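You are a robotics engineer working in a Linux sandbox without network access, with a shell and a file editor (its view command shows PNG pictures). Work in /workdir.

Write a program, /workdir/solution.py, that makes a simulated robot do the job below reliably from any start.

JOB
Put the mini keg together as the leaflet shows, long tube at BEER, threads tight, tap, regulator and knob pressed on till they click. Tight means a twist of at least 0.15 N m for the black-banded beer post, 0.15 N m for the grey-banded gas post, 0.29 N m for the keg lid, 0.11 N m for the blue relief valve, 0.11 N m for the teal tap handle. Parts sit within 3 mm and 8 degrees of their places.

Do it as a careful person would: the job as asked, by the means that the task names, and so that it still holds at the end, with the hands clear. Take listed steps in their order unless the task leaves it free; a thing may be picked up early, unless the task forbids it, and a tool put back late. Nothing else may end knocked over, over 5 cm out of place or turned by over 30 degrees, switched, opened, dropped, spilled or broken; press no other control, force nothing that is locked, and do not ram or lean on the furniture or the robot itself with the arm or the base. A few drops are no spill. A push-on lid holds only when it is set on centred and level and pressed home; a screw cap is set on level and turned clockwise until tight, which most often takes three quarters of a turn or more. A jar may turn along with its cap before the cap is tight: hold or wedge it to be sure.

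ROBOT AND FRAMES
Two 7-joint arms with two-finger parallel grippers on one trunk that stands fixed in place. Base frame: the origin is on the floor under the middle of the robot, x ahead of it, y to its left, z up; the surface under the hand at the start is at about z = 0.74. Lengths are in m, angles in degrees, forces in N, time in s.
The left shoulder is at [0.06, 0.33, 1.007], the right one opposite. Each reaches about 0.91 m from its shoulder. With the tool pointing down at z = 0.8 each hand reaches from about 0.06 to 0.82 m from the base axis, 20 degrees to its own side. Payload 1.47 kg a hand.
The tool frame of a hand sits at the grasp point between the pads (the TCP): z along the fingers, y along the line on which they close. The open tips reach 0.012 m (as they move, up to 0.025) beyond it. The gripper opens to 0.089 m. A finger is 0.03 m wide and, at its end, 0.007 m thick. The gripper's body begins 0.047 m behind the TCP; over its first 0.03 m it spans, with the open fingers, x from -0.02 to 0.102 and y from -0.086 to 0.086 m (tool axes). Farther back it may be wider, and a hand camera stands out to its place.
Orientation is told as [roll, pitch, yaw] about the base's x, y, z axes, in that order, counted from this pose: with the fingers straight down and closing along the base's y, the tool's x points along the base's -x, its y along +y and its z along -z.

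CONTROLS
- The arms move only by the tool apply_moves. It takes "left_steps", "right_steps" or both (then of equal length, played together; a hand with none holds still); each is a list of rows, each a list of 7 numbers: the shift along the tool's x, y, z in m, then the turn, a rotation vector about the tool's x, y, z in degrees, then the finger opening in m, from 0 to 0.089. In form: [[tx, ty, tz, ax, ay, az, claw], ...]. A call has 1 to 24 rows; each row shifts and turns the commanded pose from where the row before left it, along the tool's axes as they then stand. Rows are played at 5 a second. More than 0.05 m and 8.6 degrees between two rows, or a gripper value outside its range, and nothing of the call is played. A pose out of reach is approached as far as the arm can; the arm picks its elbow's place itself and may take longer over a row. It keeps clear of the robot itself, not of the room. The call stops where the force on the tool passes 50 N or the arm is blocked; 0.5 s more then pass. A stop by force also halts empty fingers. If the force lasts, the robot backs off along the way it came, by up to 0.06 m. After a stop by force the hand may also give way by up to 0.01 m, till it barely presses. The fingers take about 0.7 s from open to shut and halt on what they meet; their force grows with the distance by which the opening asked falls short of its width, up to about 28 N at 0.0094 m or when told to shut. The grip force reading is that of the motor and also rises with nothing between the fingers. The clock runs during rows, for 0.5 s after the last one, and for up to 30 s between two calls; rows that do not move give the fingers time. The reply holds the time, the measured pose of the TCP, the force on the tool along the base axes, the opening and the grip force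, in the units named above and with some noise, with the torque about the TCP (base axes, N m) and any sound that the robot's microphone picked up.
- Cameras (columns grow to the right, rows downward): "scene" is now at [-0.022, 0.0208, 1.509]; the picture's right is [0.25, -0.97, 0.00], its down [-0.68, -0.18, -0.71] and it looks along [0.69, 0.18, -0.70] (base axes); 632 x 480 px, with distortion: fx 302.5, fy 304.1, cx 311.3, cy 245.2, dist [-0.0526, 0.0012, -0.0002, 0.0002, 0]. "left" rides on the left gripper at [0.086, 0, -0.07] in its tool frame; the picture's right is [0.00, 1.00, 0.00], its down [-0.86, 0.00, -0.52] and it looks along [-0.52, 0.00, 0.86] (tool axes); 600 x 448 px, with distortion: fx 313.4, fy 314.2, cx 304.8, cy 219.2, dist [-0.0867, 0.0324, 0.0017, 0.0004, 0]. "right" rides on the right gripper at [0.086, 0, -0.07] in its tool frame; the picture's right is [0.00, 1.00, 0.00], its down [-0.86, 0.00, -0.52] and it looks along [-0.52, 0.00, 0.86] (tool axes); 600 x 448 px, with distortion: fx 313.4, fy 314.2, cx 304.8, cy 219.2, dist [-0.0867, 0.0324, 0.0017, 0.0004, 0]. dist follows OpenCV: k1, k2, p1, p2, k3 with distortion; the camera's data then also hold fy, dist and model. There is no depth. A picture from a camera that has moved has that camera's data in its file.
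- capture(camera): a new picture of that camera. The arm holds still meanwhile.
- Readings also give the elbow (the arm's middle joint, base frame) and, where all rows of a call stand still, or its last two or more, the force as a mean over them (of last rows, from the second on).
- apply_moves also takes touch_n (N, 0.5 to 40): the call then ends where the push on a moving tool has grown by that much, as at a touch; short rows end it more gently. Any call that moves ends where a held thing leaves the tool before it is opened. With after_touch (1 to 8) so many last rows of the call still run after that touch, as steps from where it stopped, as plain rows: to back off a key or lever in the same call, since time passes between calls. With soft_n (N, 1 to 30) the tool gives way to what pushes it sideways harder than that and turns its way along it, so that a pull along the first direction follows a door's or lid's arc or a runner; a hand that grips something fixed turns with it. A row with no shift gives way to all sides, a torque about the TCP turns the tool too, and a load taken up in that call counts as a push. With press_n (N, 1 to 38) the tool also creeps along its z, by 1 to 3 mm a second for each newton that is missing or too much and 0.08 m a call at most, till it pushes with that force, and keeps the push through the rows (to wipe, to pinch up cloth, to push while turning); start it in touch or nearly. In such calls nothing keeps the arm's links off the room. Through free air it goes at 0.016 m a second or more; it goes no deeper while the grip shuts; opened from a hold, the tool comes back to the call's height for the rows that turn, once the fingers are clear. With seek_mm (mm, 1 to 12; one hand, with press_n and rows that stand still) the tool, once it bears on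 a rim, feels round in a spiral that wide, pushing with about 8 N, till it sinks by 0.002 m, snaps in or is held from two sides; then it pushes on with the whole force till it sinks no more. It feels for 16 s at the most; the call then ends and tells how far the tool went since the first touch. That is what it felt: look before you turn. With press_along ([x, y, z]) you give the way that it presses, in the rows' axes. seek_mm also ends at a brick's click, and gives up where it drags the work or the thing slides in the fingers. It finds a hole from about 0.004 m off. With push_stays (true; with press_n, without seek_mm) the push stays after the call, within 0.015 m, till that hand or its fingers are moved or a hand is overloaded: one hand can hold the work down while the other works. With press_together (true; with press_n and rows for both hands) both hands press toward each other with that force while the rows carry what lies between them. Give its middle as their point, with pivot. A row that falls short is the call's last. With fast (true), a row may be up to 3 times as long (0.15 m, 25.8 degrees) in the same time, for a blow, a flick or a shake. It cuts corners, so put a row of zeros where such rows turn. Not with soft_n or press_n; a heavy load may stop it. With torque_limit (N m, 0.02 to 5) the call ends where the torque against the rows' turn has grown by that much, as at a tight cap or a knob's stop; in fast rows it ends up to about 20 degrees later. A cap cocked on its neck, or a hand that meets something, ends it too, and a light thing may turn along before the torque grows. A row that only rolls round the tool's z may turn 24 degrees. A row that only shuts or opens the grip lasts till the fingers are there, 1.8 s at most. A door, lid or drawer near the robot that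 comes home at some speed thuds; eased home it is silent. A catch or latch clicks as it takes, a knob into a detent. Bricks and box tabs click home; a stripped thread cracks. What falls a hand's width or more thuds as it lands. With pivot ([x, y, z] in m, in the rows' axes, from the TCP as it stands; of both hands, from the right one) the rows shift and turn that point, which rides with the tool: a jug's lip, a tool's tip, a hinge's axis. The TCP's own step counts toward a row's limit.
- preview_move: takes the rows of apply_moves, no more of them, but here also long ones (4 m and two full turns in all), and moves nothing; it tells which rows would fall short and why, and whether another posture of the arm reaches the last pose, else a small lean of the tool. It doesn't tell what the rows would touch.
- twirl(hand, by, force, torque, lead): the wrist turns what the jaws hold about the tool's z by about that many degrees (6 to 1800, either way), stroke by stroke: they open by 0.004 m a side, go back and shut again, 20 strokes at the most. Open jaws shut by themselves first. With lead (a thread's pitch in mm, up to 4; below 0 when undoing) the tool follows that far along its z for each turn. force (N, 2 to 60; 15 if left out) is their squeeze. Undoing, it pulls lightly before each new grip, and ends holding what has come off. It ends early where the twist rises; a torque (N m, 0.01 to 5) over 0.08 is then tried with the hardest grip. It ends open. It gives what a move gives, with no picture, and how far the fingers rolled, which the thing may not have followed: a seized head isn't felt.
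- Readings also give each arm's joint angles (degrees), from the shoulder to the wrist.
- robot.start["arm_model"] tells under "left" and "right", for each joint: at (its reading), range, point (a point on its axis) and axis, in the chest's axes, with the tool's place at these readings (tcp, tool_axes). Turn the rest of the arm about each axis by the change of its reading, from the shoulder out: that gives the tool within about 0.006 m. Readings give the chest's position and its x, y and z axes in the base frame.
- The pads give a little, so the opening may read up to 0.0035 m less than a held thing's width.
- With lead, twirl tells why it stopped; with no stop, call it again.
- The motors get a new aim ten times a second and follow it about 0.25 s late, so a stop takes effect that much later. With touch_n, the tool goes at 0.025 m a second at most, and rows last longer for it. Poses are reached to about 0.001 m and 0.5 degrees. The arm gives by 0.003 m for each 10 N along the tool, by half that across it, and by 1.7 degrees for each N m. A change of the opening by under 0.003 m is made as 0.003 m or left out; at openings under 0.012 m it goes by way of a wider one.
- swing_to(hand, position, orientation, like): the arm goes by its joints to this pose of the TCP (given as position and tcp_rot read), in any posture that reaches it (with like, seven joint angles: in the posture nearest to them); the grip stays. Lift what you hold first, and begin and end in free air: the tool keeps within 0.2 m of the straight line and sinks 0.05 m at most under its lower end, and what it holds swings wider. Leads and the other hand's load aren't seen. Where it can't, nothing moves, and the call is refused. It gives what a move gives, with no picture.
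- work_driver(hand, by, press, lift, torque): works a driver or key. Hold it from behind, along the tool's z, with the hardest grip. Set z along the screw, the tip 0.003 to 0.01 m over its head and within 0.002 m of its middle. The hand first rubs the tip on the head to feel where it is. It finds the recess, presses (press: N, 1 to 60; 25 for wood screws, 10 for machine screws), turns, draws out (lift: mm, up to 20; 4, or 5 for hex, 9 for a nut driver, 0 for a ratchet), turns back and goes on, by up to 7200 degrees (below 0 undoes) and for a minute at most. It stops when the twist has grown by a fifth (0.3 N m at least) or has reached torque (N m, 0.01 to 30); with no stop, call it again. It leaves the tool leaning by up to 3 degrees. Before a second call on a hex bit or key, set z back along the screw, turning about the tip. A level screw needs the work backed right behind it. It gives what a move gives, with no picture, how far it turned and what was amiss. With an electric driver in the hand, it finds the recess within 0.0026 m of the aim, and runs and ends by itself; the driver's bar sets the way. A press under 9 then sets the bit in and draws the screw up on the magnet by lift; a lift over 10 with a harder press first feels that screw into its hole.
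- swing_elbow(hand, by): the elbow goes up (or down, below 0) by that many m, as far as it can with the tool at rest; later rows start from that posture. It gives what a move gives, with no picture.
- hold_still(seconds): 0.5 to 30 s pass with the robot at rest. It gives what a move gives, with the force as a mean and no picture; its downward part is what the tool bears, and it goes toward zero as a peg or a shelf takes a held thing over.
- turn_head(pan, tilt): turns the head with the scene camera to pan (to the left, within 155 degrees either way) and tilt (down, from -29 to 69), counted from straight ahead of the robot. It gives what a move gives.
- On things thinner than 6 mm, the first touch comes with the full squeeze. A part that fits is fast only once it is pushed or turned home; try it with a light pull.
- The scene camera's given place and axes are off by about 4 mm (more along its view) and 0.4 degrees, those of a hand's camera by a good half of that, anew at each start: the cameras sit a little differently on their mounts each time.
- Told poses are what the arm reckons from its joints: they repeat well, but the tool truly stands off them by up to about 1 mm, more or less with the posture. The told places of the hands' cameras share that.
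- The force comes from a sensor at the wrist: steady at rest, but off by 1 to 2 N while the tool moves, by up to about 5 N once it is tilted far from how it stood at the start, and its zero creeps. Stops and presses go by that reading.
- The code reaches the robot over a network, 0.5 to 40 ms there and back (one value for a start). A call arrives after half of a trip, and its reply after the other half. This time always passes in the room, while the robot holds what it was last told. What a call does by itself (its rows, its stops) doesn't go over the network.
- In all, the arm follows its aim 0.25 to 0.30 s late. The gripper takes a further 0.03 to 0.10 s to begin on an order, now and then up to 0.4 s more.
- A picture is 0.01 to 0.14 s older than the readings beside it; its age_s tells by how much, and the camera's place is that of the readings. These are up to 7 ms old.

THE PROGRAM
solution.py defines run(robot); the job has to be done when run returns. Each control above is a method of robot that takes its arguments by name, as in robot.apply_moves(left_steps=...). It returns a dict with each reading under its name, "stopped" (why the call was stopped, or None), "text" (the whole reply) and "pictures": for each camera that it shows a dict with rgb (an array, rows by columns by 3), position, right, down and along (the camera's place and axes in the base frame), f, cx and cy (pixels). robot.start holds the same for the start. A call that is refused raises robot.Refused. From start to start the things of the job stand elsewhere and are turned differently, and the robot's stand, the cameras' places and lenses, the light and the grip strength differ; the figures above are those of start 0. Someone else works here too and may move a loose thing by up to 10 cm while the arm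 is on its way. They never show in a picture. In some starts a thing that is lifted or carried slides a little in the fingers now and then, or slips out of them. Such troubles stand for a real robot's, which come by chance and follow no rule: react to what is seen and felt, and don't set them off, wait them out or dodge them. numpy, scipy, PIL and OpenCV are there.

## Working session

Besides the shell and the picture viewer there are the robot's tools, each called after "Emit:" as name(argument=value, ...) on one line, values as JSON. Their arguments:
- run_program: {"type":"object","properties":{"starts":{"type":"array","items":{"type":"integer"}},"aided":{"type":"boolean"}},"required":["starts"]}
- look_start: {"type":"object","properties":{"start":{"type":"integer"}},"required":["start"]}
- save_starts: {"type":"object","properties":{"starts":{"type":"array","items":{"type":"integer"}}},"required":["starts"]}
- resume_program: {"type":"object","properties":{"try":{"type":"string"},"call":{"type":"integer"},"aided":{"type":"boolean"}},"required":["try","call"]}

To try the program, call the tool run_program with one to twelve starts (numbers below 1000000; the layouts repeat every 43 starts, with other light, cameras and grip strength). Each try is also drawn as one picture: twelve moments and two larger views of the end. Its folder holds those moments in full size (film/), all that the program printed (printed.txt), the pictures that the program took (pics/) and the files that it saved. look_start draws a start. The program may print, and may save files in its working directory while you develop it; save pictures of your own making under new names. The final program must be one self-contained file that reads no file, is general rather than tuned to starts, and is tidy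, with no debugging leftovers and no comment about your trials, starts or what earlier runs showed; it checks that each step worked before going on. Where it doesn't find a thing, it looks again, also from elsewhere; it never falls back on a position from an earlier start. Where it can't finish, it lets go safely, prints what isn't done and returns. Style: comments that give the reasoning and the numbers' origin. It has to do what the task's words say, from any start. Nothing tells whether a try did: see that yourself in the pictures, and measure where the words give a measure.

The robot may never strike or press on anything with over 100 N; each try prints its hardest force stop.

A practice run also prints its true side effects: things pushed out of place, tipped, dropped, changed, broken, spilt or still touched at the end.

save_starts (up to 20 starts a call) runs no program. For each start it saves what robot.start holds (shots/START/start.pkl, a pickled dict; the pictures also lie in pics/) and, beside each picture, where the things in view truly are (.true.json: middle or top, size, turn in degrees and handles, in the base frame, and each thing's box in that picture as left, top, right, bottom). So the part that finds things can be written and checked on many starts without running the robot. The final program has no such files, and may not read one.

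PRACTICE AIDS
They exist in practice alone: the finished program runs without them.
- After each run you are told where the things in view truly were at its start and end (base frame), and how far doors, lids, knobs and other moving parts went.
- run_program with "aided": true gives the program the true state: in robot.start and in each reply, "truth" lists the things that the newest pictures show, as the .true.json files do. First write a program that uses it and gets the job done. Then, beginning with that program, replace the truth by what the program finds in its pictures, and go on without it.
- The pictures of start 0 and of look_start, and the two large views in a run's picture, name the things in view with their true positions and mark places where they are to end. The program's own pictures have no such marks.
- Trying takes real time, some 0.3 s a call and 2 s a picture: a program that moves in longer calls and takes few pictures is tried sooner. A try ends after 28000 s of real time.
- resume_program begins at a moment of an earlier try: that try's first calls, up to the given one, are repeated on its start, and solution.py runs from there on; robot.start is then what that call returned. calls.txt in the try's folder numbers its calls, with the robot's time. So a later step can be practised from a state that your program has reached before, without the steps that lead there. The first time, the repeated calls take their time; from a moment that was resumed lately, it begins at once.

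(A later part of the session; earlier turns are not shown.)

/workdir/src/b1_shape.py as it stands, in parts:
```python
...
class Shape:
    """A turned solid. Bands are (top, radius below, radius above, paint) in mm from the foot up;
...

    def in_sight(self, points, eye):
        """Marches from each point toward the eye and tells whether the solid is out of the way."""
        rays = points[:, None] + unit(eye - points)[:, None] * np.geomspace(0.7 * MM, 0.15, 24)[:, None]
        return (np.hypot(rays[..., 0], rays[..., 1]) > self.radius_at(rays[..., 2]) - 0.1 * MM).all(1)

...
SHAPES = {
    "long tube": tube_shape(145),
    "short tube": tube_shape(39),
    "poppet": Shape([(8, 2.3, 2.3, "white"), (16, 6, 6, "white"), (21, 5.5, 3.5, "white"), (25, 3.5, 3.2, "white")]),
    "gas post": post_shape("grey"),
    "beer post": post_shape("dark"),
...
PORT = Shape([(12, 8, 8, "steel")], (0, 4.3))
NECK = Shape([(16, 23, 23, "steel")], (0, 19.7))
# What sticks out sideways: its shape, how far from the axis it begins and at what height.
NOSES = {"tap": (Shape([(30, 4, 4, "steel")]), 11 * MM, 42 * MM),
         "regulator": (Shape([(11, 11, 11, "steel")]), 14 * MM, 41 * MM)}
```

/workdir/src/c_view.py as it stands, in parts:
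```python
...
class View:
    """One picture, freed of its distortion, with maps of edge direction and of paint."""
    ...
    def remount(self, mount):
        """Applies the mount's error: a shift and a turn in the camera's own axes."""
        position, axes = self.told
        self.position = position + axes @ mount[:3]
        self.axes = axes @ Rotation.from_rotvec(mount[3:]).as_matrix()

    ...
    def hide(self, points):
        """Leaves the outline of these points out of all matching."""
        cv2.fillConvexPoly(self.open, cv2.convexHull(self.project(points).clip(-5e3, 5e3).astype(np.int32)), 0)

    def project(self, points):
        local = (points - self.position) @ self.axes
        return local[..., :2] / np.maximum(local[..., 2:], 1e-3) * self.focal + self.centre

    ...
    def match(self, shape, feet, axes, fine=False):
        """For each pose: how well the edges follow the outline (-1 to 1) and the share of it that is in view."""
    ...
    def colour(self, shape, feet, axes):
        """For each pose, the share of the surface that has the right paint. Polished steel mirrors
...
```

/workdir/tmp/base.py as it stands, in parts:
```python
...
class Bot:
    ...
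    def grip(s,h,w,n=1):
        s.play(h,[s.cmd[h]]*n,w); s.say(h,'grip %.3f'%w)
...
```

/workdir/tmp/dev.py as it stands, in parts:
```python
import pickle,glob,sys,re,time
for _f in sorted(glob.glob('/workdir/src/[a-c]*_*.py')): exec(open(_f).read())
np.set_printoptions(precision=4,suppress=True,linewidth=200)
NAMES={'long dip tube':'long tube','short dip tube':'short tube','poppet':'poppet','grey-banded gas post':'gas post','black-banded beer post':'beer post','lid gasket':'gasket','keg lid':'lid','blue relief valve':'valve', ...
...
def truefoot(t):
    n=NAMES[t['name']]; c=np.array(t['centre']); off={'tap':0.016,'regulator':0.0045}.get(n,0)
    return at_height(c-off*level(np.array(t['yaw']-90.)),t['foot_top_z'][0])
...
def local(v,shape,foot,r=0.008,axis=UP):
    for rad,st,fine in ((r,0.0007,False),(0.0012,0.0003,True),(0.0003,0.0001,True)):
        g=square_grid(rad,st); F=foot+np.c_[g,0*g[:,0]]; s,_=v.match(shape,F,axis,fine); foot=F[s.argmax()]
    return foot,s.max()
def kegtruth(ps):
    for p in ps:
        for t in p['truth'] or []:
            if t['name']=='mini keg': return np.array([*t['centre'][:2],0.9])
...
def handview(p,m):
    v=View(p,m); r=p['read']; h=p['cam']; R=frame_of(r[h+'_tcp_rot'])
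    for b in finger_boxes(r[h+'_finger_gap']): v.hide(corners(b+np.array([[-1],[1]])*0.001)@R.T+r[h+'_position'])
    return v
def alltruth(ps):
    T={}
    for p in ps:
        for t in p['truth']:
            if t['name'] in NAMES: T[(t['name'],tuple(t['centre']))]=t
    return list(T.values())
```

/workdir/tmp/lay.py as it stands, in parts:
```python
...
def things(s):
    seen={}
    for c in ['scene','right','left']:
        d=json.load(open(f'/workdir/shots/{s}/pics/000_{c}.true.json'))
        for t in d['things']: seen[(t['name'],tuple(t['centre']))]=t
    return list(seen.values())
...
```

View /workdir/tmp/a.png

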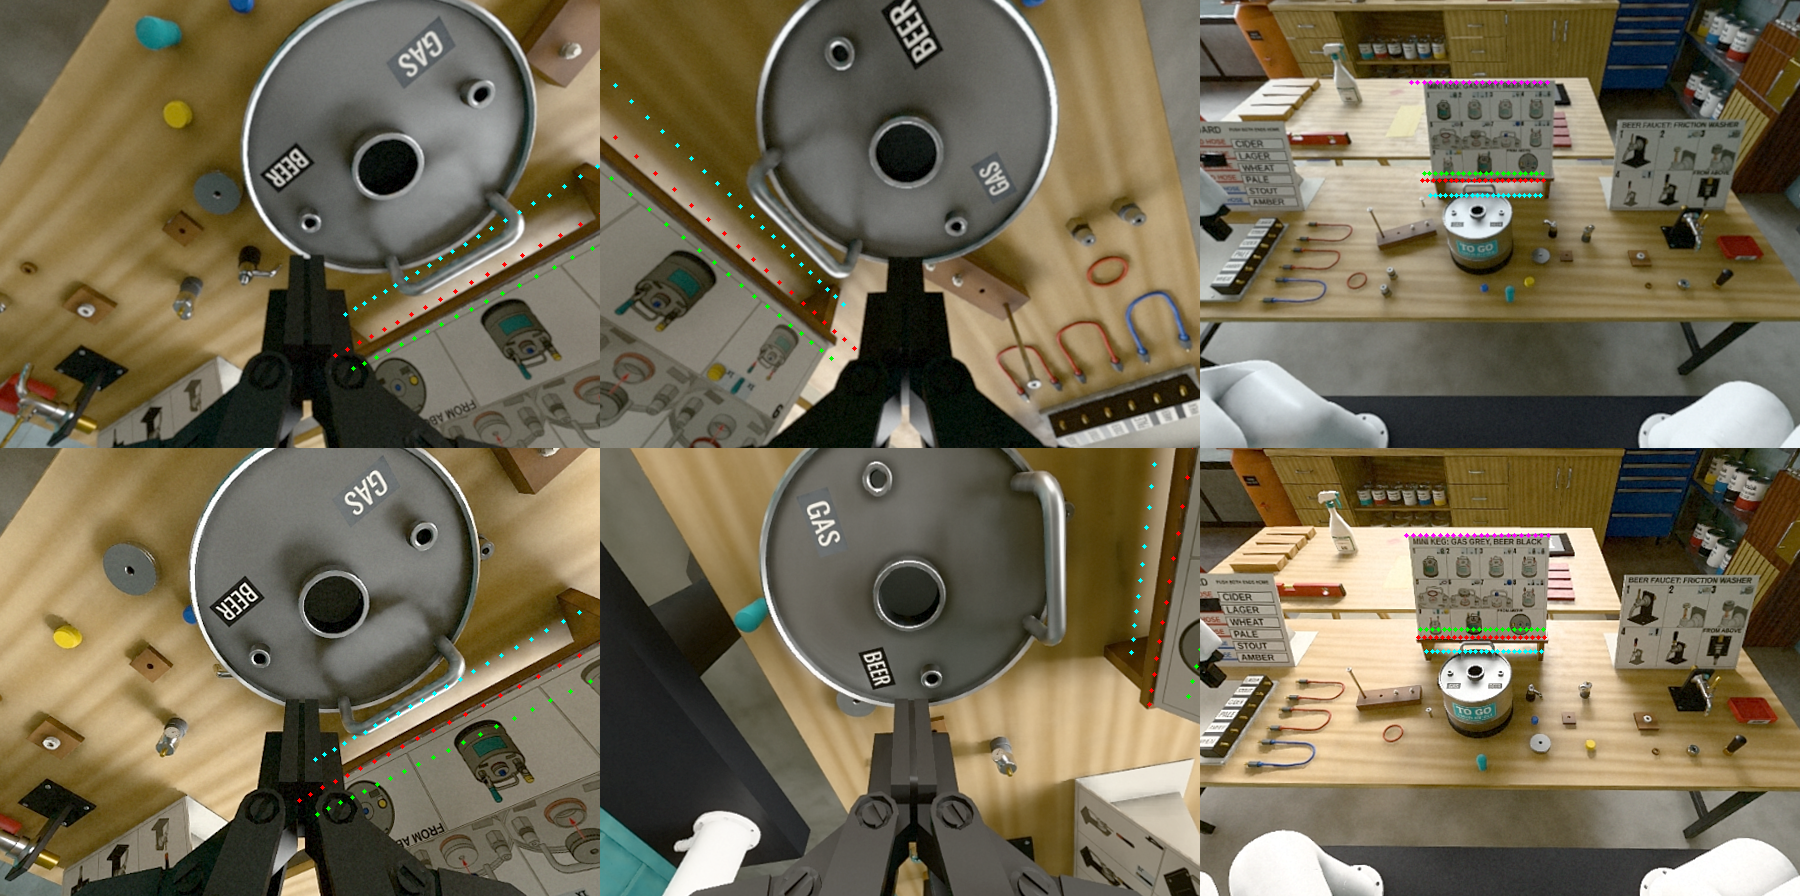

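```bash
cd /workdir && cat > src/a_head.py <<'E'
"""Assembles the mini keg in the leaflet's order with two arms and their hand cameras.

Every part is a turned solid. It is found by matching its outline and paint in pictures, taken with a
grip that is planned round the other things, looked at again over its place, set down by touch, and
then screwed tight or pressed home. Lengths are in m, angles in degrees. The sizes of the keg and its
parts were measured on the kit; those of the robot come from its description.
"""
from collections import namedtuple
from functools import lru_cache

import cv2
import numpy as np
from scipy.optimize import least_squares
from scipy.spatial.transform import Rotation

MM = 0.001
UP = np.array([0.0, 0.0, 1.0])
TABLE = 0.74


class Mishap(Exception):
    """A step did not go as planned; it is tried again after a new look."""


def wrap(angle):
    return (angle + 180.0) % 360.0 - 180.0


def unit(v):
    return v / np.maximum(np.linalg.norm(v, axis=-1, keepdims=True), 1e-12)


def level(azimuth):
    """Horizontal unit vector(s) at an azimuth."""
    a = np.radians(azimuth)
    return np.stack([np.cos(a), np.sin(a), 0 * a], -1)


def bearing(v):
    return np.degrees(np.arctan2(v[..., 1], v[..., 0]))


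def at_height(point, z):
    return np.array([point[0], point[1], z])


def apart(a, b):
    """Horizontal distance."""
    return np.linalg.norm(a[..., :2] - b[..., :2], axis=-1)


def mesh(*lines):
    return np.stack(np.meshgrid(*lines, indexing="ij"), -1).reshape(-1, len(lines))


def around(span, step):
    return np.arange(-round(span / step), round(span / step) + 1) * step


def square_grid(span, step):
    """Horizontal offsets."""
    return mesh(around(span, step), around(span, step), [0.0])
E
python3 - <<'E'
import re
s=open('/workdir/src/b1_shape.py').read()
s=s.replace('''NECK = Shape([(16, 23, 23, "steel")], (0, 19.7))
''','''NECK = Shape([(16, 23, 23, "steel")], (0, 19.7))
BARREL = Shape([(168, 102, 102, "steel")], (0, 97))
FLANGE = Shape([(12, 8, 8, "steel"), (17, 7, 7, "steel")], (0, 2.6))  # a port with its tube in
''')
open('/workdir/src/b1_shape.py','w').write(s)
E
cat > src/b2_steps.py <<'E'


# ---------------------------------------------------------------------------------------------- the job

DECK = 0.9  # the keg's top plate
STAND = 0.768  # top of the block that holds the long tube and the poppets
# Places across the keg, to the left of its neck as seen from the front, where the labels are.
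BEER, MIDDLE, GAS = -0.068, 0.0, 0.068

# Heights of a part's foot: where it meets what takes it, where it comes to rest when set on, and where it ends.
# A thread has its pitch and the twist that the job asks for.
Step = namedtuple("Step", "kind site entry rest home fixing pitch twist", defaults=(None, 0, 0))
STEPS = [
    Step("long tube", BEER, 0.912, 0.772, 0.772),
    Step("short tube", GAS, 0.912, 0.878, 0.878),
    Step("poppet", BEER, 0.917, 0.909, 0.909),
    Step("poppet", GAS, 0.917, 0.909, 0.909),
    Step("gas post", GAS, 0.934, 0.9045, 0.900, "screw", 1.5 * MM, 0.15),
    Step("beer post", BEER, 0.934, 0.9045, 0.900, "screw", 1.5 * MM, 0.15),
    Step("gasket", MIDDLE, 0.916, 0.915, 0.900),
    Step("lid", MIDDLE, 0.916, 0.916, 0.906, "screw", 3 * MM, 0.29),
    Step("valve", MIDDLE, 0.924, 0.923, 0.919, "screw", 1.1 * MM, 0.11),
    Step("tap", BEER, 0.940, 0.928, 0.927, "snap"),
    Step("regulator", GAS, 0.940, 0.928, 0.927, "snap"),
    Step("handle", BEER, 0.991, 0.989, 0.979, "screw", 3 * MM, 0.11),
    Step("knob", GAS, 0.991, 0.980, 0.979, "snap"),
]

# How each part is taken, in mm: its width between the pads, and how high over its foot the fingers'
# lowest corner stays. That is as low as the place on the keg allows: the posts' fingers pass over the
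# keg's rim, and the tubes hang by their flanges. The gasket is taken by its wall, so it stays round.
GRIPS = {"long tube": (14, 137), "short tube": (14, 31), "poppet": (12, 10), "gas post": (25, 10.5),
         "beer post": (25, 10.5), "gasket": (9.5, 1), "lid": (58, 5), "valve": (21, 7.5), "tap": (27, 18),
         "regulator": (28, 18), "handle": (26, 26), "knob": (28, 3)}
WALL = 24.2 * MM  # from the gasket's middle to the middle between two flat pads on its wall


class Piece:
    """A part and how it stands: its foot, its axis toward the top, and which way its spout or gauge points."""

    def __init__(self, kind, foot, axis=UP, nose=None):
        self.kind, self.shape = kind, SHAPES[kind]
        self.foot, self.axis, self.nose = foot, axis, nose

    @property
    def middle(self):
        return self.foot + self.axis * self.shape.height / 2

    def moved(self, turn, shift):
        return Piece(self.kind, turn @ self.foot + shift, turn @ self.axis, None if self.nose is None else turn @ self.nose)

    def solids(self):
        """The turned solids that it is made of, each as shape, foot and axis."""
        yield self.shape, self.foot, self.axis
        if self.nose is not None:
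            shape, out, height = NOSES[self.kind]
            yield shape, self.foot + self.axis * height + self.nose * out, self.nose

    def points(self):
        return np.vstack([shape.skin(foot, axis) for shape, foot, axis in self.solids()])

    def columns(self):
        """What it takes up, as columns from the table: the ends of a line, a radius round it, a top."""
        for shape, foot, axis in self.solids():
            top = foot + axis * shape.height
            yield [*foot[:2], *top[:2], shape.radius, max(foot[2], top[2]) + shape.radius * np.hypot(*axis[:2])]
E
python3 - <<'E'
s=open('/workdir/src/b1_shape.py').read()
s=s.replace('''    def in_sight(self''','''    def skin(self, foot, axis):
        """Rings of points over the surface."""
        first = unit(np.cross(axis, level(90.0) if abs(axis[2]) > 0.5 else UP))
        ring = level(np.arange(0, 360, 30.0)) @ [first, np.cross(axis, first), axis]
        return foot + np.vstack([ring * max(r0, r1) + axis * z for z0, z1, r0, r1, _ in self.bands
                                 for z in np.linspace(z0, z1, 2 + int((z1 - z0) / 0.03))])

    def in_sight(self''')
open('/workdir/src/b1_shape.py','w').write(s)
E
rm src/b2_grip.py
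cat > src/b3_hand.py <<'E'


# ---------------------------------------------------------------------------------------------- the hand
# A pose is x, y, z of the TCP, the heading of the side that bears the camera, and the tilt of the
# fingers from straight down toward that heading. So the fingers always close along a level line.

CAMERA = np.array([0.086, 0.0, -0.07])
REACH = 0.638  # of the 0.648 that upper arm and forearm span


def tool_axes(heading, tilt):
    ahead, angle = level(heading), np.radians(tilt)[..., None]
    x, z = np.cos(angle) * ahead + np.sin(angle) * UP, np.sin(angle) * ahead - np.cos(angle) * UP
    return np.stack([x, np.cross(z, x), z], -1)


def axes_of(poses):
    return tool_axes(poses[..., 3], poses[..., 4])


def shifted(poses, shift):
    return poses + np.append(shift, [0, 0])


def tip_depth(gap):
    """How far the finger tips reach beyond the TCP: they ride on 55 mm links, 12 mm beyond it when open."""
    return np.sqrt(0.055 ** 2 - (gap / 2 - 0.009) ** 2) - 0.030


def finger_boxes(gap):
    """The fingers as boxes (low corner, high corner) in the tool frame, measured from the pad's face and tip."""
    boxes = []
    for half, inner, outer, back, front in ((15, 0, 7, 10, 0), (15, 0, 11, 38, 10), (12, 1, 18, 50, 38),
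                                            (13, 3, 32, 64, 50), (15, 3, 48, 100, 64)):
        box = np.array([[-half, inner, -back], [half, outer, -front]]) * MM + [0, gap / 2, tip_depth(gap)]
        boxes += [box, np.sort(box * [1, -1, 1], axis=0)]
    return boxes


# The palm, the two steps of the gripper's body, the box on its back, the camera, the wrist.
BODY_BOXES = np.array([[[-20, -20, -80], [20, 20, -47]], [[-30, -52, -110], [30, 52, -80]],
                       [[-38, -52, -160], [38, 52, -110]], [[-55, -16, -118], [-30, 16, -80]],
                       [[30, -46, -115], [112, 46, -62]], [[-55, -55, -290], [55, 55, -160]]]) * MM


def corners(box):
    return mesh(*box.T)


@lru_cache(None)
def hand_points(gap):
    """Points over the hand's surface, closer together than a part is wide where it can meet one."""
    points = []
    for box in finger_boxes(gap) + list(BODY_BOXES):
        spacing = 0.016 if box[1, 2] > -0.07 else 0.035
        grid = mesh(*[np.linspace(low, high, 2 + int((high - low) / spacing)) for low, high in box.T])
        points.append(grid[((grid == box[0]) | (grid == box[1])).any(1)])
    return np.vstack(points)


def clearance(points, columns):
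    """For each set of points, the least distance to the columns; below 0 inside one."""
    least = np.full(len(points), 0.1)
    x, y, z = np.moveaxis(points.astype(np.float32), -1, 0)
    lowest = z.min(1)
    for x0, y0, x1, y1, radius, top in columns:
        near = np.flatnonzero(lowest < top + 0.04)
        dx, dy, run_x, run_y = x[near] - x0, y[near] - y0, x1 - x0, y1 - y0
        share = np.clip((dx * run_x + dy * run_y) / (run_x ** 2 + run_y ** 2 + 1e-9), 0, 1)
        beside, above = np.hypot(dx - share * run_x, dy - share * run_y) - radius, z[near] - top
        distance = np.hypot(beside.clip(0), above.clip(0)) + np.maximum(beside, above).clip(None, 0)
        least[near] = np.minimum(least[near], distance.min(1))
    return least


class Grip:
    """One way to hold a part: the hand's tilt when the part is upright, and the part in the tool frame."""

    def __init__(self, kind, tilt, turn=0.0):
        width, lowest = np.multiply(GRIPS[kind], MM)
        self.tilt, self.turn, self.width = tilt, turn, width
        self.opening = width + (0.013 if kind == "gasket" else 0.016)
        # A tilted pad takes the part near its lower corner, 4 mm from its edge at the least.
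        aside = -np.clip(0.024 * np.tan(np.radians(tilt)), -0.011, 0.011)
        height = lowest + (0.015 - abs(aside)) * abs(np.sin(np.radians(tilt)))
        axes = tool_axes(0.0, tilt)
        foot = np.array([aside, 0, tip_depth(width)]) - axes.T @ UP * height
        if kind == "gasket":
            foot[1] = WALL
        self.held = Piece(kind, foot, axes.T @ UP, axes.T @ level(turn) if kind in NOSES else None)

    def poses(self, foot, headings):
        """The poses that put the upright part's foot there."""
        tilts = np.full(len(headings), self.tilt)
        return np.column_stack([foot - tool_axes(headings, tilts) @ self.held.foot, headings, tilts])
E
cat > src/e_arm.py <<'E'


# ---------------------------------------------------------------------------------------------- the arms

class Arm:
    """One arm with its camera. Rows always start from the measured pose, so errors do not add up."""

    def __init__(self, robot, side):
        self.robot, self.side, self.sign = robot, side, 1 if side == "left" else -1
        self.shoulder = np.array([0.06, 0.33 * self.sign, 1.007])
        self.reply = robot.start
        self.claw = min(self.gap, 0.089)
        self.mount = np.zeros(6)
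        self.held = None  # the part in the fingers, in the tool frame
        self.parked = False

    def reading(self, name):
        return np.array(self.reply[f"{self.side}_{name}"], float)

    @property
    def gap(self):
        return float(self.reading("finger_gap"))

    @property
    def position(self):
        return self.reading("position")

    @property
    def axes(self):
        return Rotation.from_euler("xyz", self.reading("tcp_rot"), degrees=True).as_matrix() * [-1, 1, -1]

    @property
    def pose(self):
        """The heading is not wrapped: it counts the turns of the last joint."""
        axes, position = self.axes, self.position
        rough = self.azimuth(position) + self.sign * self.reading("joint angles")[6]
        heading = rough + wrap(bearing(axes[:, 1]) + 90 - rough)
        return np.array([*position, heading, np.degrees(np.arctan2(axes[2, 0], -axes[2, 2]))])

    @property
    def load(self):
        """The held part in the base frame."""
        return self.held.moved(self.axes, self.position)

    def azimuth(self, points):
        return bearing(points[..., :3] - self.shoulder)

    def stretch(self, poses):
        """How far shoulder and wrist are apart. The wrist lies 0.247 behind the TCP and 0.076 beside the tool's axis."""
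        fingers = axes_of(poses)[..., 2]
        span = poses[..., :3] - 0.247 * fingers - self.shoulder
        along = (span * fingers).sum(-1)
        return np.hypot(np.linalg.norm(span - along[..., None] * fingers, axis=-1) - 0.076, along)

    def within_reach(self, poses):
        """Draws poses that lie too far out toward the shoulder."""
        poses = poses.copy()
        for _ in range(8):
            excess = np.maximum(self.stretch(poses) - REACH, 0)
            poses[..., :3] -= level(self.azimuth(poses)) * excess[..., None]
        return poses

    def points(self, poses, gap, extra=()):
        """The hand, further points of the tool frame, and the underside of the forearm at each pose."""
        axes = axes_of(poses)
        hand = poses[:, None, :3] + np.vstack([hand_points(round(gap, 3)), *extra]) @ axes.transpose(0, 2, 1)
        wrist = poses[:, None, :3] - 0.247 * axes[:, None, :, 2]
        return np.hstack([hand, wrist + (self.shoulder - wrist) * np.linspace(0.1, 0.5, 8)[:, None] - 0.06 * UP])

    def call(self, control, **arguments):
        try:
            self.reply = getattr(self.robot, control)(**arguments)
        except self.robot.Refused as refusal:
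            raise Mishap(f"{control} was refused: {refusal}")
        return self.reply["stopped"]

    def play(self, poses, claws=None, **options):
        """Goes through the poses; returns why it was stopped, or None."""
        claws = np.broadcast_to(self.claw if claws is None else claws, len(poses)).clip(0, 0.089)
        position, axes, rows = self.position, self.axes, []
        for pose, claw in zip(poses, claws):
            turned = axes_of(pose)
            turn = Rotation.from_matrix(axes.T @ turned).as_rotvec(degrees=True)
            rows.append(np.round([*axes.T @ (pose[:3] - position), *turn, claw], 6).tolist())
            position, axes = pose[:3], turned
        return self.send(rows, **options)

    def send(self, rows, **options):
        self.parked = False
        for first in range(0, len(rows), 24):
            stopped = self.call("apply_moves", **{f"{self.side}_steps": rows[first:first + 24]}, **options)
            self.claw = rows[first:first + 24][-1][6]
            if self.held and "left the tool" in (stopped or ""):
                raise Mishap(f"the {self.held.kind} slipped out")
            if stopped:
                return stopped
        return None

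    def stay(self, rows=2, claw=None, **options):
        """Rows that stand still: to work the fingers, to press, or to read a mean force."""
        return self.send([[0, 0, 0, 0, 0, 0, float(self.claw if claw is None else claw)]] * rows, **options)

    def line(self, goal, stride=0.03, turn=7.0, settle=0, **options):
        """Moves straight to the pose."""
        return self.play(between(self.pose, goal, stride, turn) + [goal] * settle, **options)

    def settle(self, goal):
        """Moves to the pose and takes out what the arm falls short of it."""
        for _ in range(3):
            self.line(goal, settle=1)
            if np.linalg.norm(self.position - goal[:3]) < 0.35 * MM:
                break

    def lower(self, depth, force, stride=0.004):
        """Goes straight down until it touches something with that force; tells whether it did."""
        return self.line(shifted(self.pose, -depth * UP), stride, touch_n=force) is not None

    def raise_elbow(self):
        """The elbow wanders as the arm works, which uses up the wrist's range; this takes it back up."""
        if abs(self.reading("joint angles")[2]) > 25:
            self.call("swing_elbow", hand=self.side, by=0.3)

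    def look(self):
        """A picture from the hand, with the fingers left out of all matching."""
        view = View(self.robot.capture(camera=self.side)["pictures"][self.side], self.mount)
        for box in finger_boxes(self.gap):
            view.hide(self.position + corners(box + np.array([[-MM], [MM]])) @ self.axes.T)
        return view

    def viewpoint(self, target, heading, tilt, height):
        """A pose with the camera at that height over the target, which then shows above the finger tips."""
        axes = tool_axes(heading, tilt)
        sight = axes @ unit(np.array([-0.34, 0, 1]))
        return self.within_reach(np.array([*target + sight * height / sight[2] - axes @ CAMERA, heading, tilt], float))


def between(start, goal, stride, turn):
    """Poses in even steps from just after the start to the goal."""
    change = goal - start
    count = int(np.ceil(max(np.linalg.norm(change[:3]) / stride, np.hypot(*change[3:]) / turn, 1)))
    return [start + change * share for share in np.arange(1, count + 1) / count]
E
sed -i 's/g=square_grid(rad,st); F=foot+np.c_\[g,0\*g\[:,0\]\]/F=foot+square_grid(rad,st)/; s/\[a-c\]\*_\*.py/[a-y]*_*.py/' tmp/dev.py; grep -n "square_grid\|glob" tmp/dev.py | cut -c1-150
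```

```text
1:import pickle,glob,sys,re,time
2:for _f in sorted(glob.glob('/workdir/src/[a-y]*_*.py')): exec(open(_f).read())
7:    for f in sorted(glob.glob(glob.glob('/workdir/runs/%s'%run)[0]+'/p[0-9]*.pkl')):
29:        F=foot+square_grid(rad,st); s,_=v.match(shape,F,axis,fine); foot=F[s.argmax()]
```

```bash
cd /workdir && cat > src/d_fit.py <<'E'


# ---------------------------------------------------------------------------------------------- finding things

def search(score, start, stages):
    """Grid searches, each round the best of the one before. A stage tells whether it uses the fine
    edges, then a span and a step for each parameter. Returns the best parameters and their score."""
    for fine, *ranges in stages:
        grid = start + mesh(*[around(*pair) for pair in ranges])
        values = score(grid, fine)
        start = grid[values.argmax()]
    return start, values.max()


def flat_stages(span, *still):
    """Stages for a search in x and y down to 0.1 mm; a pixel is about 0.5 mm at close range."""
    return [(fine, (reach, step), (reach, step), *still)
            for fine, reach, step in ((False, span, 0.7 * MM), (True, 1.2 * MM, 0.3 * MM), (True, 0.3 * MM, 0.1 * MM))]


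def locate(view, shape, foot, span, axis=UP):
    """The shape's place near that foot, at the same height, and how well it fits there."""
    def score(feet, fine):
        fit, seen = view.match(shape, feet, axis, fine)
        return fit * np.minimum(seen / 0.6, 1)
    return search(score, foot, flat_stages(span, (0, 1)))


class Keg:
    """Where the keg stands (x, y and the way its back faces) and what is on it so far."""

    def __init__(self):
        self.place = np.zeros(3)
        self.tops = {BEER: (PORT, DECK), MIDDLE: (NECK, DECK), GAS: (PORT, DECK)}  # shape and its foot's height

    def site(self, site, z, places=None):
        places = self.place if places is None else places
        return places * [1, 1, 0] + site * level(places[..., 2] + 90) + z * UP

    def columns(self):
        middle, back, left = self.site(MIDDLE, 0), level(self.place[2]), level(self.place[2] + 90)
        yield [*middle[:2], *middle[:2], 0.102, DECK]
        rim = middle + 0.0995 * level(np.arange(0, 361, 20.0))
        yield from ([*a[:2], *b[:2], 0.003, 0.908] for a, b in zip(rim, rim[1:]))
        yield [*(middle + 0.09 * back + 0.045 * left)[:2], *(middle + 0.09 * back - 0.045 * left)[:2], 0.014, 0.947]
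        for site, (shape, z) in self.tops.items():
            yield [*self.site(site, 0)[:2], *self.site(site, 0)[:2], shape.radius, z + shape.height]

    def hides(self, eye, points):
        """Whether the lines of sight to these points run through the barrel."""
        middle, sight = self.site(MIDDLE, 0), eye - points
        below_top = np.clip((DECK - points[:, 2]) / sight[:, 2], 0, 1)
        nearest = ((middle - points) * sight)[:, :2].sum(1) / ((sight[:, :2] ** 2).sum(1) + 1e-9)
        return (apart(points + sight * np.clip(nearest, 0, below_top)[:, None], middle) < 0.102) & (below_top > 0)

    def score(self, views, places, fine=False, barrel=False):
        total, weight = 0.0, 0.5
        features = list(self.tops.items()) + ([(MIDDLE, (BARREL, TABLE))] * 2 if barrel else [])
        for view in views:
            for site, (shape, z) in features:
                fit, seen = view.match(shape, self.site(site, z, places), UP, fine)
                total, weight = total + fit * seen, weight + seen
        return total / weight

    def spot(self, view):
        """Finds the barrel anywhere on the table in front of the robot, in the head's picture."""
        def score(feet, fine):
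            fit, seen = view.match(BARREL, feet, UP, fine)
            return fit * seen
        foot, fit = search(score, np.array([0.6, 0, TABLE]),
                           [(False, (0.27, 0.003), (0.4, 0.003), (0, 1)), (True, (0.003, MM), (0.003, MM), (0, 1))])
        self.place[:2] = foot[:2]
        return fit

    def fit(self, views, span, turn):
        """The place that suits what is on top of the keg best, within that span and turn, and its score."""
        return search(lambda places, fine: self.score(views, places, fine), self.place,
                      [(False, (span, 1.5 * MM), (span, 1.5 * MM), (turn, 1.5)),
                       (True, (1.2 * MM, 0.4 * MM), (1.2 * MM, 0.4 * MM), (1.0, 0.5))])

    def calibrate(self, views):
        """Fits the keg's place together with the error of the camera's mount, which views from three
        sides tell apart. The mount is off by some 3 mm and 0.005 rad; an edge is good to half a pixel."""
        unknowns = np.append(np.zeros(6), self.place)
        for span in (0.009, 0.002):
            sightings = []
            for view in views:
                for site, (shape, z) in self.tops.items():
                    foot, fit = locate(view, shape, self.site(site, z), span)
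                    if fit > 0.25:
                        sightings.append((view, site, z + shape.height, view.project(foot + UP * shape.height)))

            def misfit(x):
                for view in views:
                    view.remount(x[:6])
                pixels = [view.project(self.site(site, z, x[6:])) - pixel for view, site, z, pixel in sightings]
                return np.concatenate([np.ravel(pixels) / 0.5, x[:3] / 0.003, x[3:6] / 0.005])

            if len(sightings) < 6:
                raise Mishap("the keg's openings were not seen")
            unknowns = least_squares(misfit, unknowns, x_scale=[MM] * 8 + [0.1], loss="soft_l1").x
            misfit(unknowns)
            self.place = unknowns[6:]
        return unknowns[:6]


def likeness(views, keg, kind, feet, axes=UP, noses=None, fine=False):
    """How much the pictures look as if that part stood there: edge fit times paint, averaged over the
    views that show the place. About 0.5 for the right part, under 0.25 for bare wood."""
    shape, total, weight = SHAPES[kind], 0.0, 0.3
    for view in views:
        fit, seen = view.match(shape, feet, axes, fine)
        if noses is not None:
            nose, out, height = NOSES[kind]
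            more, shown = view.match(nose, feet + axes * height + noses * out, noses, fine)
            fit = (fit + 0.5 * more * shown) / 1.5
        share = (seen > 0.6) * seen * ~keg.hides(view.position, feet + axes * shape.height * 0.8)
        total, weight = total + share * fit * view.colour(shape, feet, axes), weight + share
    return total / weight


def standing(views, keg, kind, spots, count):
    """The likeliest places among the spots for an upright part, each with its score."""
    shape, paint = SHAPES[kind], np.zeros(len(spots))
    for view in views:
        near = np.flatnonzero((abs(view.project(spots) - view.centre) < view.centre + 20).all(1))
        if len(near):
            paint[near] = np.maximum(paint[near], view.colour(shape, spots[near], UP))
    spots = (spots[paint > 0.25][:, None] + mesh([-MM, MM], [-MM, MM], [0])).reshape(-1, 3)
    scores, found = likeness(views, keg, kind, spots) if len(spots) else np.zeros(1), []
    while len(found) < count and scores.max() > 0.05:
        foot = spots[scores.argmax()]
        scores[apart(spots, foot) < 0.015] = 0
        found.append(refit(views, keg, Piece(kind, foot), 0.002))
    return found


def refit(views, keg, piece, span):
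    """Fits an upright part's place within that span, and its nose's way. Returns its score and the part."""
    foot, score = search(lambda feet, fine: likeness(views, keg, piece.kind, feet), piece.foot,
                         [(False, (span, 0.7 * MM), (span, 0.7 * MM), (0, 1))])
    if piece.kind not in NOSES:
        return score, Piece(piece.kind, foot)

    def with_nose(x, fine):
        return likeness(views, keg, piece.kind, x[:, :3], UP, level(x[:, 3]), fine)
    best, score = search(with_nose, np.append(foot, 0), [(False, (MM, MM), (MM, MM), (0, 1), (180, 4))])
    return score, Piece(piece.kind, best[:3], UP, level(best[3]))
E
cat > tmp/t14.py <<'E'
exec(open('/workdir/tmp/dev.py').read())
for st in (0,2,11,19,26,27,21):
  allp=load('015_start%d'%st); T=alltruth(allp); k=kegtruth(allp); t0=time.time()
  keg=Keg(); f=keg.spot(View(allp[-1])); print(st,'spot %.2f'%f,(keg.place[:2]-k[:2])*1000,'%.1fs'%(time.time()-t0)); p0=keg.place.copy(); M={}
  for h in ('right','left'):
    keg.place=p0.copy(); vs=[handview(p,np.zeros(6)) for p in allp if p['tag']=='keg' and p['cam']==h]
    keg.place,f=keg.fit(vs,0.015,6); print('   fit %.2f'%f,(keg.place[:2]-k[:2])*1000,keg.place[2],end=' ')
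    M[h]=keg.calibrate(vs); print('cal',(keg.place[:2]-k[:2])*1000,keg.place[2].round(2),'%.2f'%keg.score(vs,keg.place[None],True)[0],'%.1fs'%(time.time()-t0))
  vs=[handview(p,M[p['cam']]) for p in allp if p['tag']=='table']
  g=square_grid(0.48,0.004); g=g[(abs(g[:,0])<0.26)&(np.hypot(*g.T[:2])>0.105)]+at_height(k,TABLE)
  for n in ('tap','regulator'):
    out=[]
    for s,p in standing(vs,keg,n,g,5):
        t=min(T,key=lambda t:apart(truefoot(t),p.foot)); d=apart(truefoot(t),p.foot); lab=NAMES[t['name']] if d<0.012 else 'other(%.2f,%.2f)'%tuple((p.foot-k)[:2])
        out.append('%s %.2f'%(lab,s)+(' [%.1fmm %.0fdeg]'%(d*1000,wrap(bearing(p.nose)-t['yaw']+90)) if lab==n else ''))
    print('   ',n,':',' | '.join(out))
E
python3 tmp/t14.py
```

```text
0 spot 0.54 [-6. -3.] 0.6s
   fit 0.52 [1.1 0. ] 0.0 cal [ 0.7944 -0.4691] -0.19 0.58 1.4s
   fit 0.53 [0.4 0. ] 0.0 cal [0.3433 0.2053] 0.1 0.60 2.0s
    tap : tap 0.27 [1.4mm 0deg] | beer post 0.10 | regulator 0.08 | gas post 0.07 | other(-0.25,-0.25) 0.05
    regulator : regulator 0.14 [1.5mm -1deg] | other(0.19,-0.47) 0.15 | beer post 0.09 | other(0.23,-0.48) 0.11 | gas post 0.09
2 spot 0.56 [-5. -1.] 0.5s
   fit 0.49 [1.  0.9] 0.0 cal [2.0096 0.7387] -0.13 0.58 1.2s
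   fit 0.46 [-0.1  0.9] 0.0 cal [0.7825 1.112 ] 0.03 0.57 1.9s
    tap : tap 0.35 [3.0mm 3deg] | beer post 0.10 | regulator 0.08 | handle 0.06 | gas post 0.05
    regulator : regulator 0.24 [3.1mm -132deg] | other(0.24,-0.02) 0.23 | other(0.24,-0.04) 0.18 | other(0.20,-0.46) 0.13 | tap 0.10
11 spot 0.58 [-2.  2.] 0.5s
   fit 0.43 [-1.6  1.3] 0.5 cal [-1.4909  1.2699] 0.15 0.61 1.1s
   fit 0.48 [-0.9 -1.8] -0.5 cal [-0.3681 -0.7336] -0.39 0.61 1.8s
    tap : tap 0.27 [1.9mm 3deg] | beer post 0.09 | regulator 0.08 | other(0.20,-0.31) 0.06 | gas post 0.05
    regulator : other(0.23,0.20) 0.16 | other(0.20,-0.31) 0.15 | regulator 0.13 [1.8mm 1deg] | other(0.24,0.15) 0.11 | other(0.20,-0.47) 0.12
19 spot 0.62 [2. 5.] 0.5s
   fit 0.44 [-0.3  1.2] 0.0 cal [0.6732 2.0043] 0.0 0.61 1.2s
   fit 0.39 [1.3 2.4] 0.0 cal [0.2702 1.499 ] -0.18 0.60 1.9s
    tap : tap 0.17 [1.3mm 4deg] | beer post 0.09 | regulator 0.08 | gas post 0.07 | other(-0.25,-0.08) 0.05
    regulator : regulator 0.16 [1.4mm -3deg] | other(0.20,-0.46) 0.13 | beer post 0.09 | other(0.20,-0.48) 0.10 | other(-0.02,-0.16) 0.08
26 spot 0.52 [-5. 12.] 0.5s
   fit 0.53 [-0.5  1.9] 0.0 cal [-0.8296  2.0736] -0.32 0.61 1.2s
   fit 0.54 [-0.9  1.5] 0.0 cal [-0.7142  1.6661] 0.0 0.62 1.9s
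    tap : tap 0.39 [2.6mm 0deg] | regulator 0.23 | beer post 0.09 | gas post 0.07 | other(0.12,-0.36) 0.07
    regulator : regulator 0.39 [2.0mm -3deg] | tap 0.18 | other(0.12,-0.36) 0.17 | other(0.19,-0.46) 0.16 | lid 0.11
27 spot 0.62 [10. 11.] 0.5s
   fit 0.43 [-1.3  0.5] 1.0 cal [-0.9292  1.5656] 0.15 0.60 1.2s
   fit 0.46 [-0.5  0.9] 0.0 cal [-0.2101  1.8627] -0.03 0.60 1.9s
    tap : tap 0.37 [2.2mm 2deg] | regulator 0.19 | gas post 0.11 | beer post 0.08 | other(0.11,0.00) 0.06
    regulator : regulator 0.26 [1.6mm 4deg] | tap 0.20 | other(0.20,-0.46) 0.16 | other(0.20,-0.48) 0.13 | beer post 0.10
21 spot 0.58 [-7.  0.] 0.5s
   fit 0.49 [-0.3  1.1] 0.0 cal [0.4836 1.5397] -0.26 0.63 1.3s
   fit 0.43 [ 0.9 -1.2] 0.0 cal [0.5332 0.8508] -0.06 0.63 2.1s
    tap : tap 0.25 [1.2mm 2deg] | regulator 0.08 | beer post 0.06 | gas post 0.05 | other(0.06,-0.32) 0.06
    regulator : other(0.19,-0.47) 0.16 | regulator 0.13 [2.6mm -86deg] | other(0.20,-0.48) 0.13 | other(-0.11,-0.17) 0.09 | tap 0.10
```

```bash
cd /workdir && python3 - <<'E'
s=open('src/b3_hand.py').read()
s=s[:s.index('class Grip:')]+'''def width_of(kind):
    return GRIPS[kind][0] * MM


def opening_for(kind):
    """Leaves 8 mm beside each pad; in the gasket, the inner finger has less room."""
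    return width_of(kind) + (0.013 if kind == "gasket" else 0.016)


def upright_hold(kind, tilt, turn=0.0):
    """A standing part in the frame of a hand that takes it with this tilt, its nose turned from the heading."""
    # A tilted pad takes the part near its lower corner, 4 mm from its edge at the least.
    aside = -np.clip(0.024 * np.tan(np.radians(tilt)), -0.011, 0.011)
    height = GRIPS[kind][1] * MM + (0.015 - abs(aside)) * abs(np.sin(np.radians(tilt)))
    back = tool_axes(0.0, tilt).T
    foot = np.array([aside, WALL if kind == "gasket" else 0, tip_depth(width_of(kind))]) - back @ UP * height
    return Piece(kind, foot, back @ UP, back @ level(turn) if kind in NOSES else None)


def tilt_of(hold):
    """The hand's tilt at which the held part is upright."""
    return np.degrees(np.arctan2(hold.axis[0], -hold.axis[2]))


def upright_poses(hold, feet, headings):
    """The hand's poses that stand the held part on these feet."""
    tilts = np.full(len(headings), tilt_of(hold))
    return np.column_stack([feet - tool_axes(headings, tilts) @ hold.foot, headings, tilts])


def heading_for(hold, nose):
    """The hand's heading at which the nose of the held, upright part points that way."""
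    return bearing(nose) - bearing(tool_axes(0.0, tilt_of(hold)) @ hold.nose)
'''
open('src/b3_hand.py','w').write(s)
E
cat > src/f_plan.py <<'E'


# ---------------------------------------------------------------------------------------------- planning

WRIST = 165  # how far the heading may lie off the arm's own azimuth: the last joint has 175 either way
Move = namedtuple("Move", "cost arm hold pick place goal")


class Room:
    """What stands on the table, and the choice of grips and poses among it."""

    def __init__(self, arms):
        self.arms = arms
        self.keg = Keg()
        self.loose = []  # the parts that are not on the keg yet
        self.fixtures = []
        self.stand = []

    def fence(self):
        """Keeps the hands out of where the rest of the workshop stands: the leaflet leans back on its
        riser behind the keg, and the neighbouring kits begin half a metre to each side."""
        x, y = self.keg.place[:2]
        self.fixtures = [[x + front + 0.03, y - 0.21, x + front + 0.03, y + 0.21, 0.03, top]
                         for front, top in ((0.21, 0.87), (0.235, 0.94), (0.265, 1.01), (0.3, 1.12))]
        for side in (-1, 1):
            self.fixtures += [[x - 0.3, y + side * 0.66, x + 0.4, y + side * 0.66, 0.1, 0.95],
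                              [x + 0.31, y + side * 0.52, x + 0.31, y + side * 0.9, 0.09, 1.02]]

    def note_stand(self):
        """The stand shows by what is in it: the long tube at one end, a poppet at the other."""
        feet = np.array([piece.foot for piece in self.loose if TABLE + 0.005 < piece.foot[2] and piece.axis[2] > 0.9])
        if len(feet) > 1:
            spans = apart(feet[:, None], feet)
            a, b = feet[list(np.unravel_index(spans.argmax(), spans.shape))]
            if 0.08 < spans.max() < 0.16:
                reach = unit(at_height(b - a, 0)) * (0.152 - spans.max())
                self.stand = [[*(a - reach)[:2], *(b + reach)[:2], 0.034, STAND]]

    def columns(self, without=None):
        parts = [column for piece in self.loose if piece is not without for column in piece.columns()]
        return parts + list(self.keg.columns()) + self.fixtures + self.stand

    def costs(self, arm, poses, hold, rise, without=None):
        """How awkward each pose is for working on the held part there; infinite where it can't be done."""
        off_arm = abs(wrap(poses[:, 3] - arm.azimuth(poses)))
        stretch = np.maximum(arm.stretch(poses), arm.stretch(shifted(poses, rise * UP)))
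        costs, able = np.full(len(poses), np.inf), np.flatnonzero((off_arm <= WRIST) & (stretch <= REACH))
        if len(able):
            sight = CAMERA + (hold.middle - CAMERA) * np.linspace(0, 0.6, 6)[:, None]
            points = arm.points(poses[able], opening_for(hold.kind), [sight])
            room = clearance(points, self.columns(without))
            # The wrist's box and the camera must stay well over the table.
            low = points[:, hand_points(0.0).shape[0] // 2:, 2].min(1)
            costs[able] = (np.where(room > 0.5 * MM, 3 * (1 - room.clip(0, 0.02) / 0.02) ** 2, np.inf)
                           + (off_arm[able] / 170) ** 4 + 15 * (stretch[able] - 0.6).clip(0)
                           + 5 * (0.33 - stretch[able]).clip(0))
        return costs

    def best_pose(self, arm, hold, goal, rise, without=None, prefer=None):
        """The best pose of the hand for the held part standing as the goal does, and its cost."""
        headings = np.arange(0, 360, 15.0) if hold.nose is None else np.array([heading_for(hold, goal.nose)])
        poses = upright_poses(hold, goal.foot, headings)
        costs = self.costs(arm, poses, hold, rise, without)
        if prefer == "room to turn":  # a screw's first stroke follows at once, clockwise
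            free = np.isfinite(costs) & (wrap(headings - arm.azimuth(poses)) > 15 - WRIST)
            run = np.cumprod([np.roll(free, shift) for shift in range(12)], axis=0).sum(0)
            costs = costs + 2 * (1 - run / 12) ** 2
        elif prefer is not None:
            costs = costs + abs(wrap(headings - prefer)) / 300
        return costs.min(), poses[costs.argmin()]

    def holds(self, piece):
        """The ways to take the part, the plainest first, each with its cost."""
        for tilt in (0, 5, -5, 10, -10, 15, 20, -20, 25, 30, -30, 35, 40, 45, 50):
            if piece.kind != "gasket" or abs(tilt) <= 10:
                for turn in (0, 180) if piece.kind in NOSES else (0,):
                    yield abs(tilt) / 15, upright_hold(piece.kind, tilt, turn)

    def move(self, piece, goal, step=None, arms=None):
        """The best way to take the part and stand it as the goal does, or None."""
        best = None
        for cost, hold in self.holds(piece):
            for arm in arms or self.arms:
                total = cost + 0.3 * arm.parked
                if best and total >= best.cost:
                    continue
                if step:
                    placing, place = self.best_pose(arm, hold, goal, step.entry - goal.foot[2] + 0.015, piece,
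                                                    "room to turn" if step.fixing == "screw" else None)
                else:
                    placing, place = self.best_pose(arm, hold, goal, 0.04, piece)
                if total + placing < (best.cost if best else np.inf):
                    picking, pick = self.best_pose(arm, hold, piece, rise_over(piece.kind), piece, place[3])
                    if total + placing + picking < (best.cost if best else np.inf):
                        best = Move(total + placing + picking, arm, hold, pick, place, goal)
        return best

    def goal(self, step):
        """The part as it rests on its place; a tube as far down as the fingers can go with it."""
        held_up = 0.004 if "tube" in step.kind else 0.002 if step.kind == "gasket" else 0
        nose = level(self.keg.place[2] + 180) if step.kind in NOSES else None
        return Piece(step.kind, self.keg.site(step.site, step.rest + held_up), UP, nose)

    def free_spots(self, piece):
        """Places on the table's near half, roomiest first, where a part can be put down to change the grip."""
        spots = self.keg.site(MIDDLE, TABLE) + mesh(np.arange(-0.17, -0.02, 0.02), around(0.26, 0.02), [0])
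        columns, found = self.columns(piece), []
        room = clearance(spots[:, None], columns) - 0.1 * abs(spots[:, 1])
        while len(found) < 4 and room.max() > piece.shape.radius:
            found.append(spots[room.argmax()])
            room[apart(spots, found[-1]) < 0.08] = -1
        return found

    def plan(self, piece, step):
        """The next move for a part: onto the keg, or else to a spot from where that is easy."""
        direct = self.move(piece, self.goal(step), step)
        if direct and direct.cost < 9:
            return direct
        best, least = direct, direct.cost if direct else np.inf
        for spot in self.free_spots(piece):
            for nose in level(np.arange(0, 360, 45.0)) if piece.kind in NOSES else [None]:
                between_stop = Piece(piece.kind, spot, UP, nose)
                first = self.move(piece, between_stop)
                second = first and first.cost + 3 < least and self.move(between_stop, self.goal(step), step)
                if second and first.cost + second.cost + 3 < least:
                    best, least = first, first.cost + second.cost + 3
        if not best:
            raise Mishap(f"no grip reaches the {piece.kind}")
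        return best

    def swing(self, arm, hold, foot, through=None):
        """The widest range of headings, highest first, over which the hand can turn the part on its axis."""
        headings = arm.azimuth(foot) + around(WRIST - 5, 10)
        free = np.isfinite(self.costs(arm, upright_poses(hold, foot, headings), hold, 0.01))
        edges = np.flatnonzero(np.diff([0, *free, 0])).reshape(-1, 2)
        ranges = [(headings[end - 1], headings[first]) for first, end in edges]
        if through is not None:
            ranges = [(high, low) for high, low in ranges if low - 10 <= through <= high + 10] or [(through, through)]
        return max(ranges, key=lambda pair: pair[0] - pair[1], default=(0, 0))


def rise_over(kind):
    """From the grip up to where the finger tips are 15 mm over the part, and its foot shows past them."""
    return max(0.035, SHAPES[kind].height - GRIPS[kind][1] * MM + 0.015)
E
python3 - <<'E'
s=open('/workdir/src/f_plan.py').read()
s=s.replace('''            # The wrist's box and the camera must stay well over the table.
            low = points[:, hand_points(0.0).shape[0] // 2:, 2].min(1)
''','')
open('/workdir/src/f_plan.py','w').write(s)
E
cat > tmp/t15.py <<'E'
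exec(open('/workdir/tmp/dev.py').read())
sys.path.insert(0,'tmp'); from lay import things
class R: pass
for st in range(int(sys.argv[1]),int(sys.argv[2])):
    T=things(st); k=[t for t in T if t['name']=='mini keg']
    if not k: continue
    r=R(); r.start=pickle.load(open('shots/%d/start.pkl'%st,'rb')); arms=[Arm(r,'right'),Arm(r,'left')]
    room=Room(arms); room.keg.place=np.array([*k[0]['centre'][:2],0.]); room.fence()
    for t in T:
        if t['name'] in NAMES and not t['tilt']: n=NAMES[t['name']]; room.loose.append(Piece(n,truefoot(t),UP,level(t['yaw']-90.) if n in NOSES else None))
    room.note_stand(); out=[]; t0=time.time()
    for step in STEPS:
        c=[p for p in room.loose if p.kind==step.kind]
        if c:
            try:
                m=room.plan(c[0],step); s='%s:%s%.0f/%.1f'%(step.kind[:6],m.arm.side[0],tilt_of(m.hold),m.cost)+('*' if m.goal.foot[2]<0.75 else '')
                if step.fixing=='screw': s+='(%s)'%','.join('%.0f'%-np.diff(room.swing(a,upright_hold(step.kind,0),room.goal(step).foot))[0] for a in arms)
                out.append(s)
            except Mishap as e: out.append('!!%s'%e)
            room.loose.remove(c[0])
        if step.kind!='gasket': room.keg.tops[step.site]=(FLANGE,DECK) if 'tube' in step.kind else (SHAPES[step.kind],step.home)
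    print(st,room.keg.place[:2],'%.0fs'%(time.time()-t0),' '.join(out))
E
python3 tmp/t15.py 0 8
```

```text
0 [0.6 0.1] 3s long t:l10/1.7 poppet:l0/3.8 gas po:l0/1.1(0,320) beer p:l0/0.9(320,320) gasket:l0/2.5 lid:l0/0.5(0,320) valve:l-10/3.5(0,320) tap:r-5/1.8 regula:r20/3.1 handle:l0/0.4(0,320) knob:l0/1.5
1 [0.6  0.05] 7s long t:l10/1.8 short :l0/3.6 poppet:l0/4.0 poppet:l10/4.2 gas po:l0/1.2(0,320) !!no grip reaches the beer post gasket:l0/2.5 lid:r40/4.4(320,320) valve:l0/1.2(320,320) tap:r-10/4.6 regula:l5/2.4 handle:r0/0.4(320,320) knob:l10/2.1
2 [ 0.65 -0.05] 4s long t:l30/3.3 short :l-20/3.0 poppet:l15/4.8 poppet:l5/4.0 gas po:l0/1.5(320,320) beer p:l25/3.2(320,0) gasket:l0/3.0 lid:r-5/1.8(320,0) valve:r0/1.8(320,0) tap:r0/2.2 regula:r10/1.3 handle:r0/0.5(320,0) knob:r15/2.3
3 [0.55 0.05] 11s long t:l5/1.5 short :l0/1.2 poppet:l0/3.8 poppet:l0/3.8 gas po:l10/1.3(320,320) beer p:r-10/1.4(320,320) gasket:r0/2.5 lid:r0/0.6(320,320) valve:l0/1.2(320,320) !!no grip reaches the tap regula:r10/1.4 handle:r0/0.6(320,320) knob:l0/1.5
4 [0.55 0.  ] 13s long t:l10/1.7 short :l-10/2.8 poppet:l0/3.8 poppet:l0/3.8 !!no grip reaches the gas post gasket:r0/2.6 lid:r0/0.1(320,320) valve:l0/1.2(320,320) !!no grip reaches the tap regula:r0/0.8 handle:r0/0.3(320,320) knob:l0/1.7
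5 [ 0.55 -0.05] 7s long t:l15/2.0 !!no grip reaches the short tube poppet:l5/4.0 poppet:l0/3.8 gas po:r0/0.6(320,320) beer p:r10/1.0(320,320) gasket:r0/2.5 lid:r0/0.2(320,320) valve:l-5/2.3(320,320) tap:r-20/3.6 regula:r0/0.8 handle:r0/0.4(320,0) knob:r0/1.7
6 [0.55 0.  ] 4s long t:l10/1.7 short :l5/1.8 poppet:l0/3.8 poppet:l0/4.1 gas po:l0/1.1(320,320) beer p:r0/0.6(320,320) gasket:l0/2.5 lid:r0/0.4(320,320) valve:r-5/2.2(320,320) tap:l0/1.1 regula:r0/1.0 handle:r-10/2.2(320,320) knob:l0/1.5
7 [0.55 0.  ] 5s long t:l10/1.7 short :l-10/4.2 poppet:l0/3.8 poppet:l0/3.8 beer p:l40/3.6(320,320) gasket:r0/2.6 lid:l-5/1.3(320,320) valve:r-10/2.4(320,320) tap:r0/0.7 regula:r0/0.7 handle:r0/0.3(320,320) knob:l0/1.5
```

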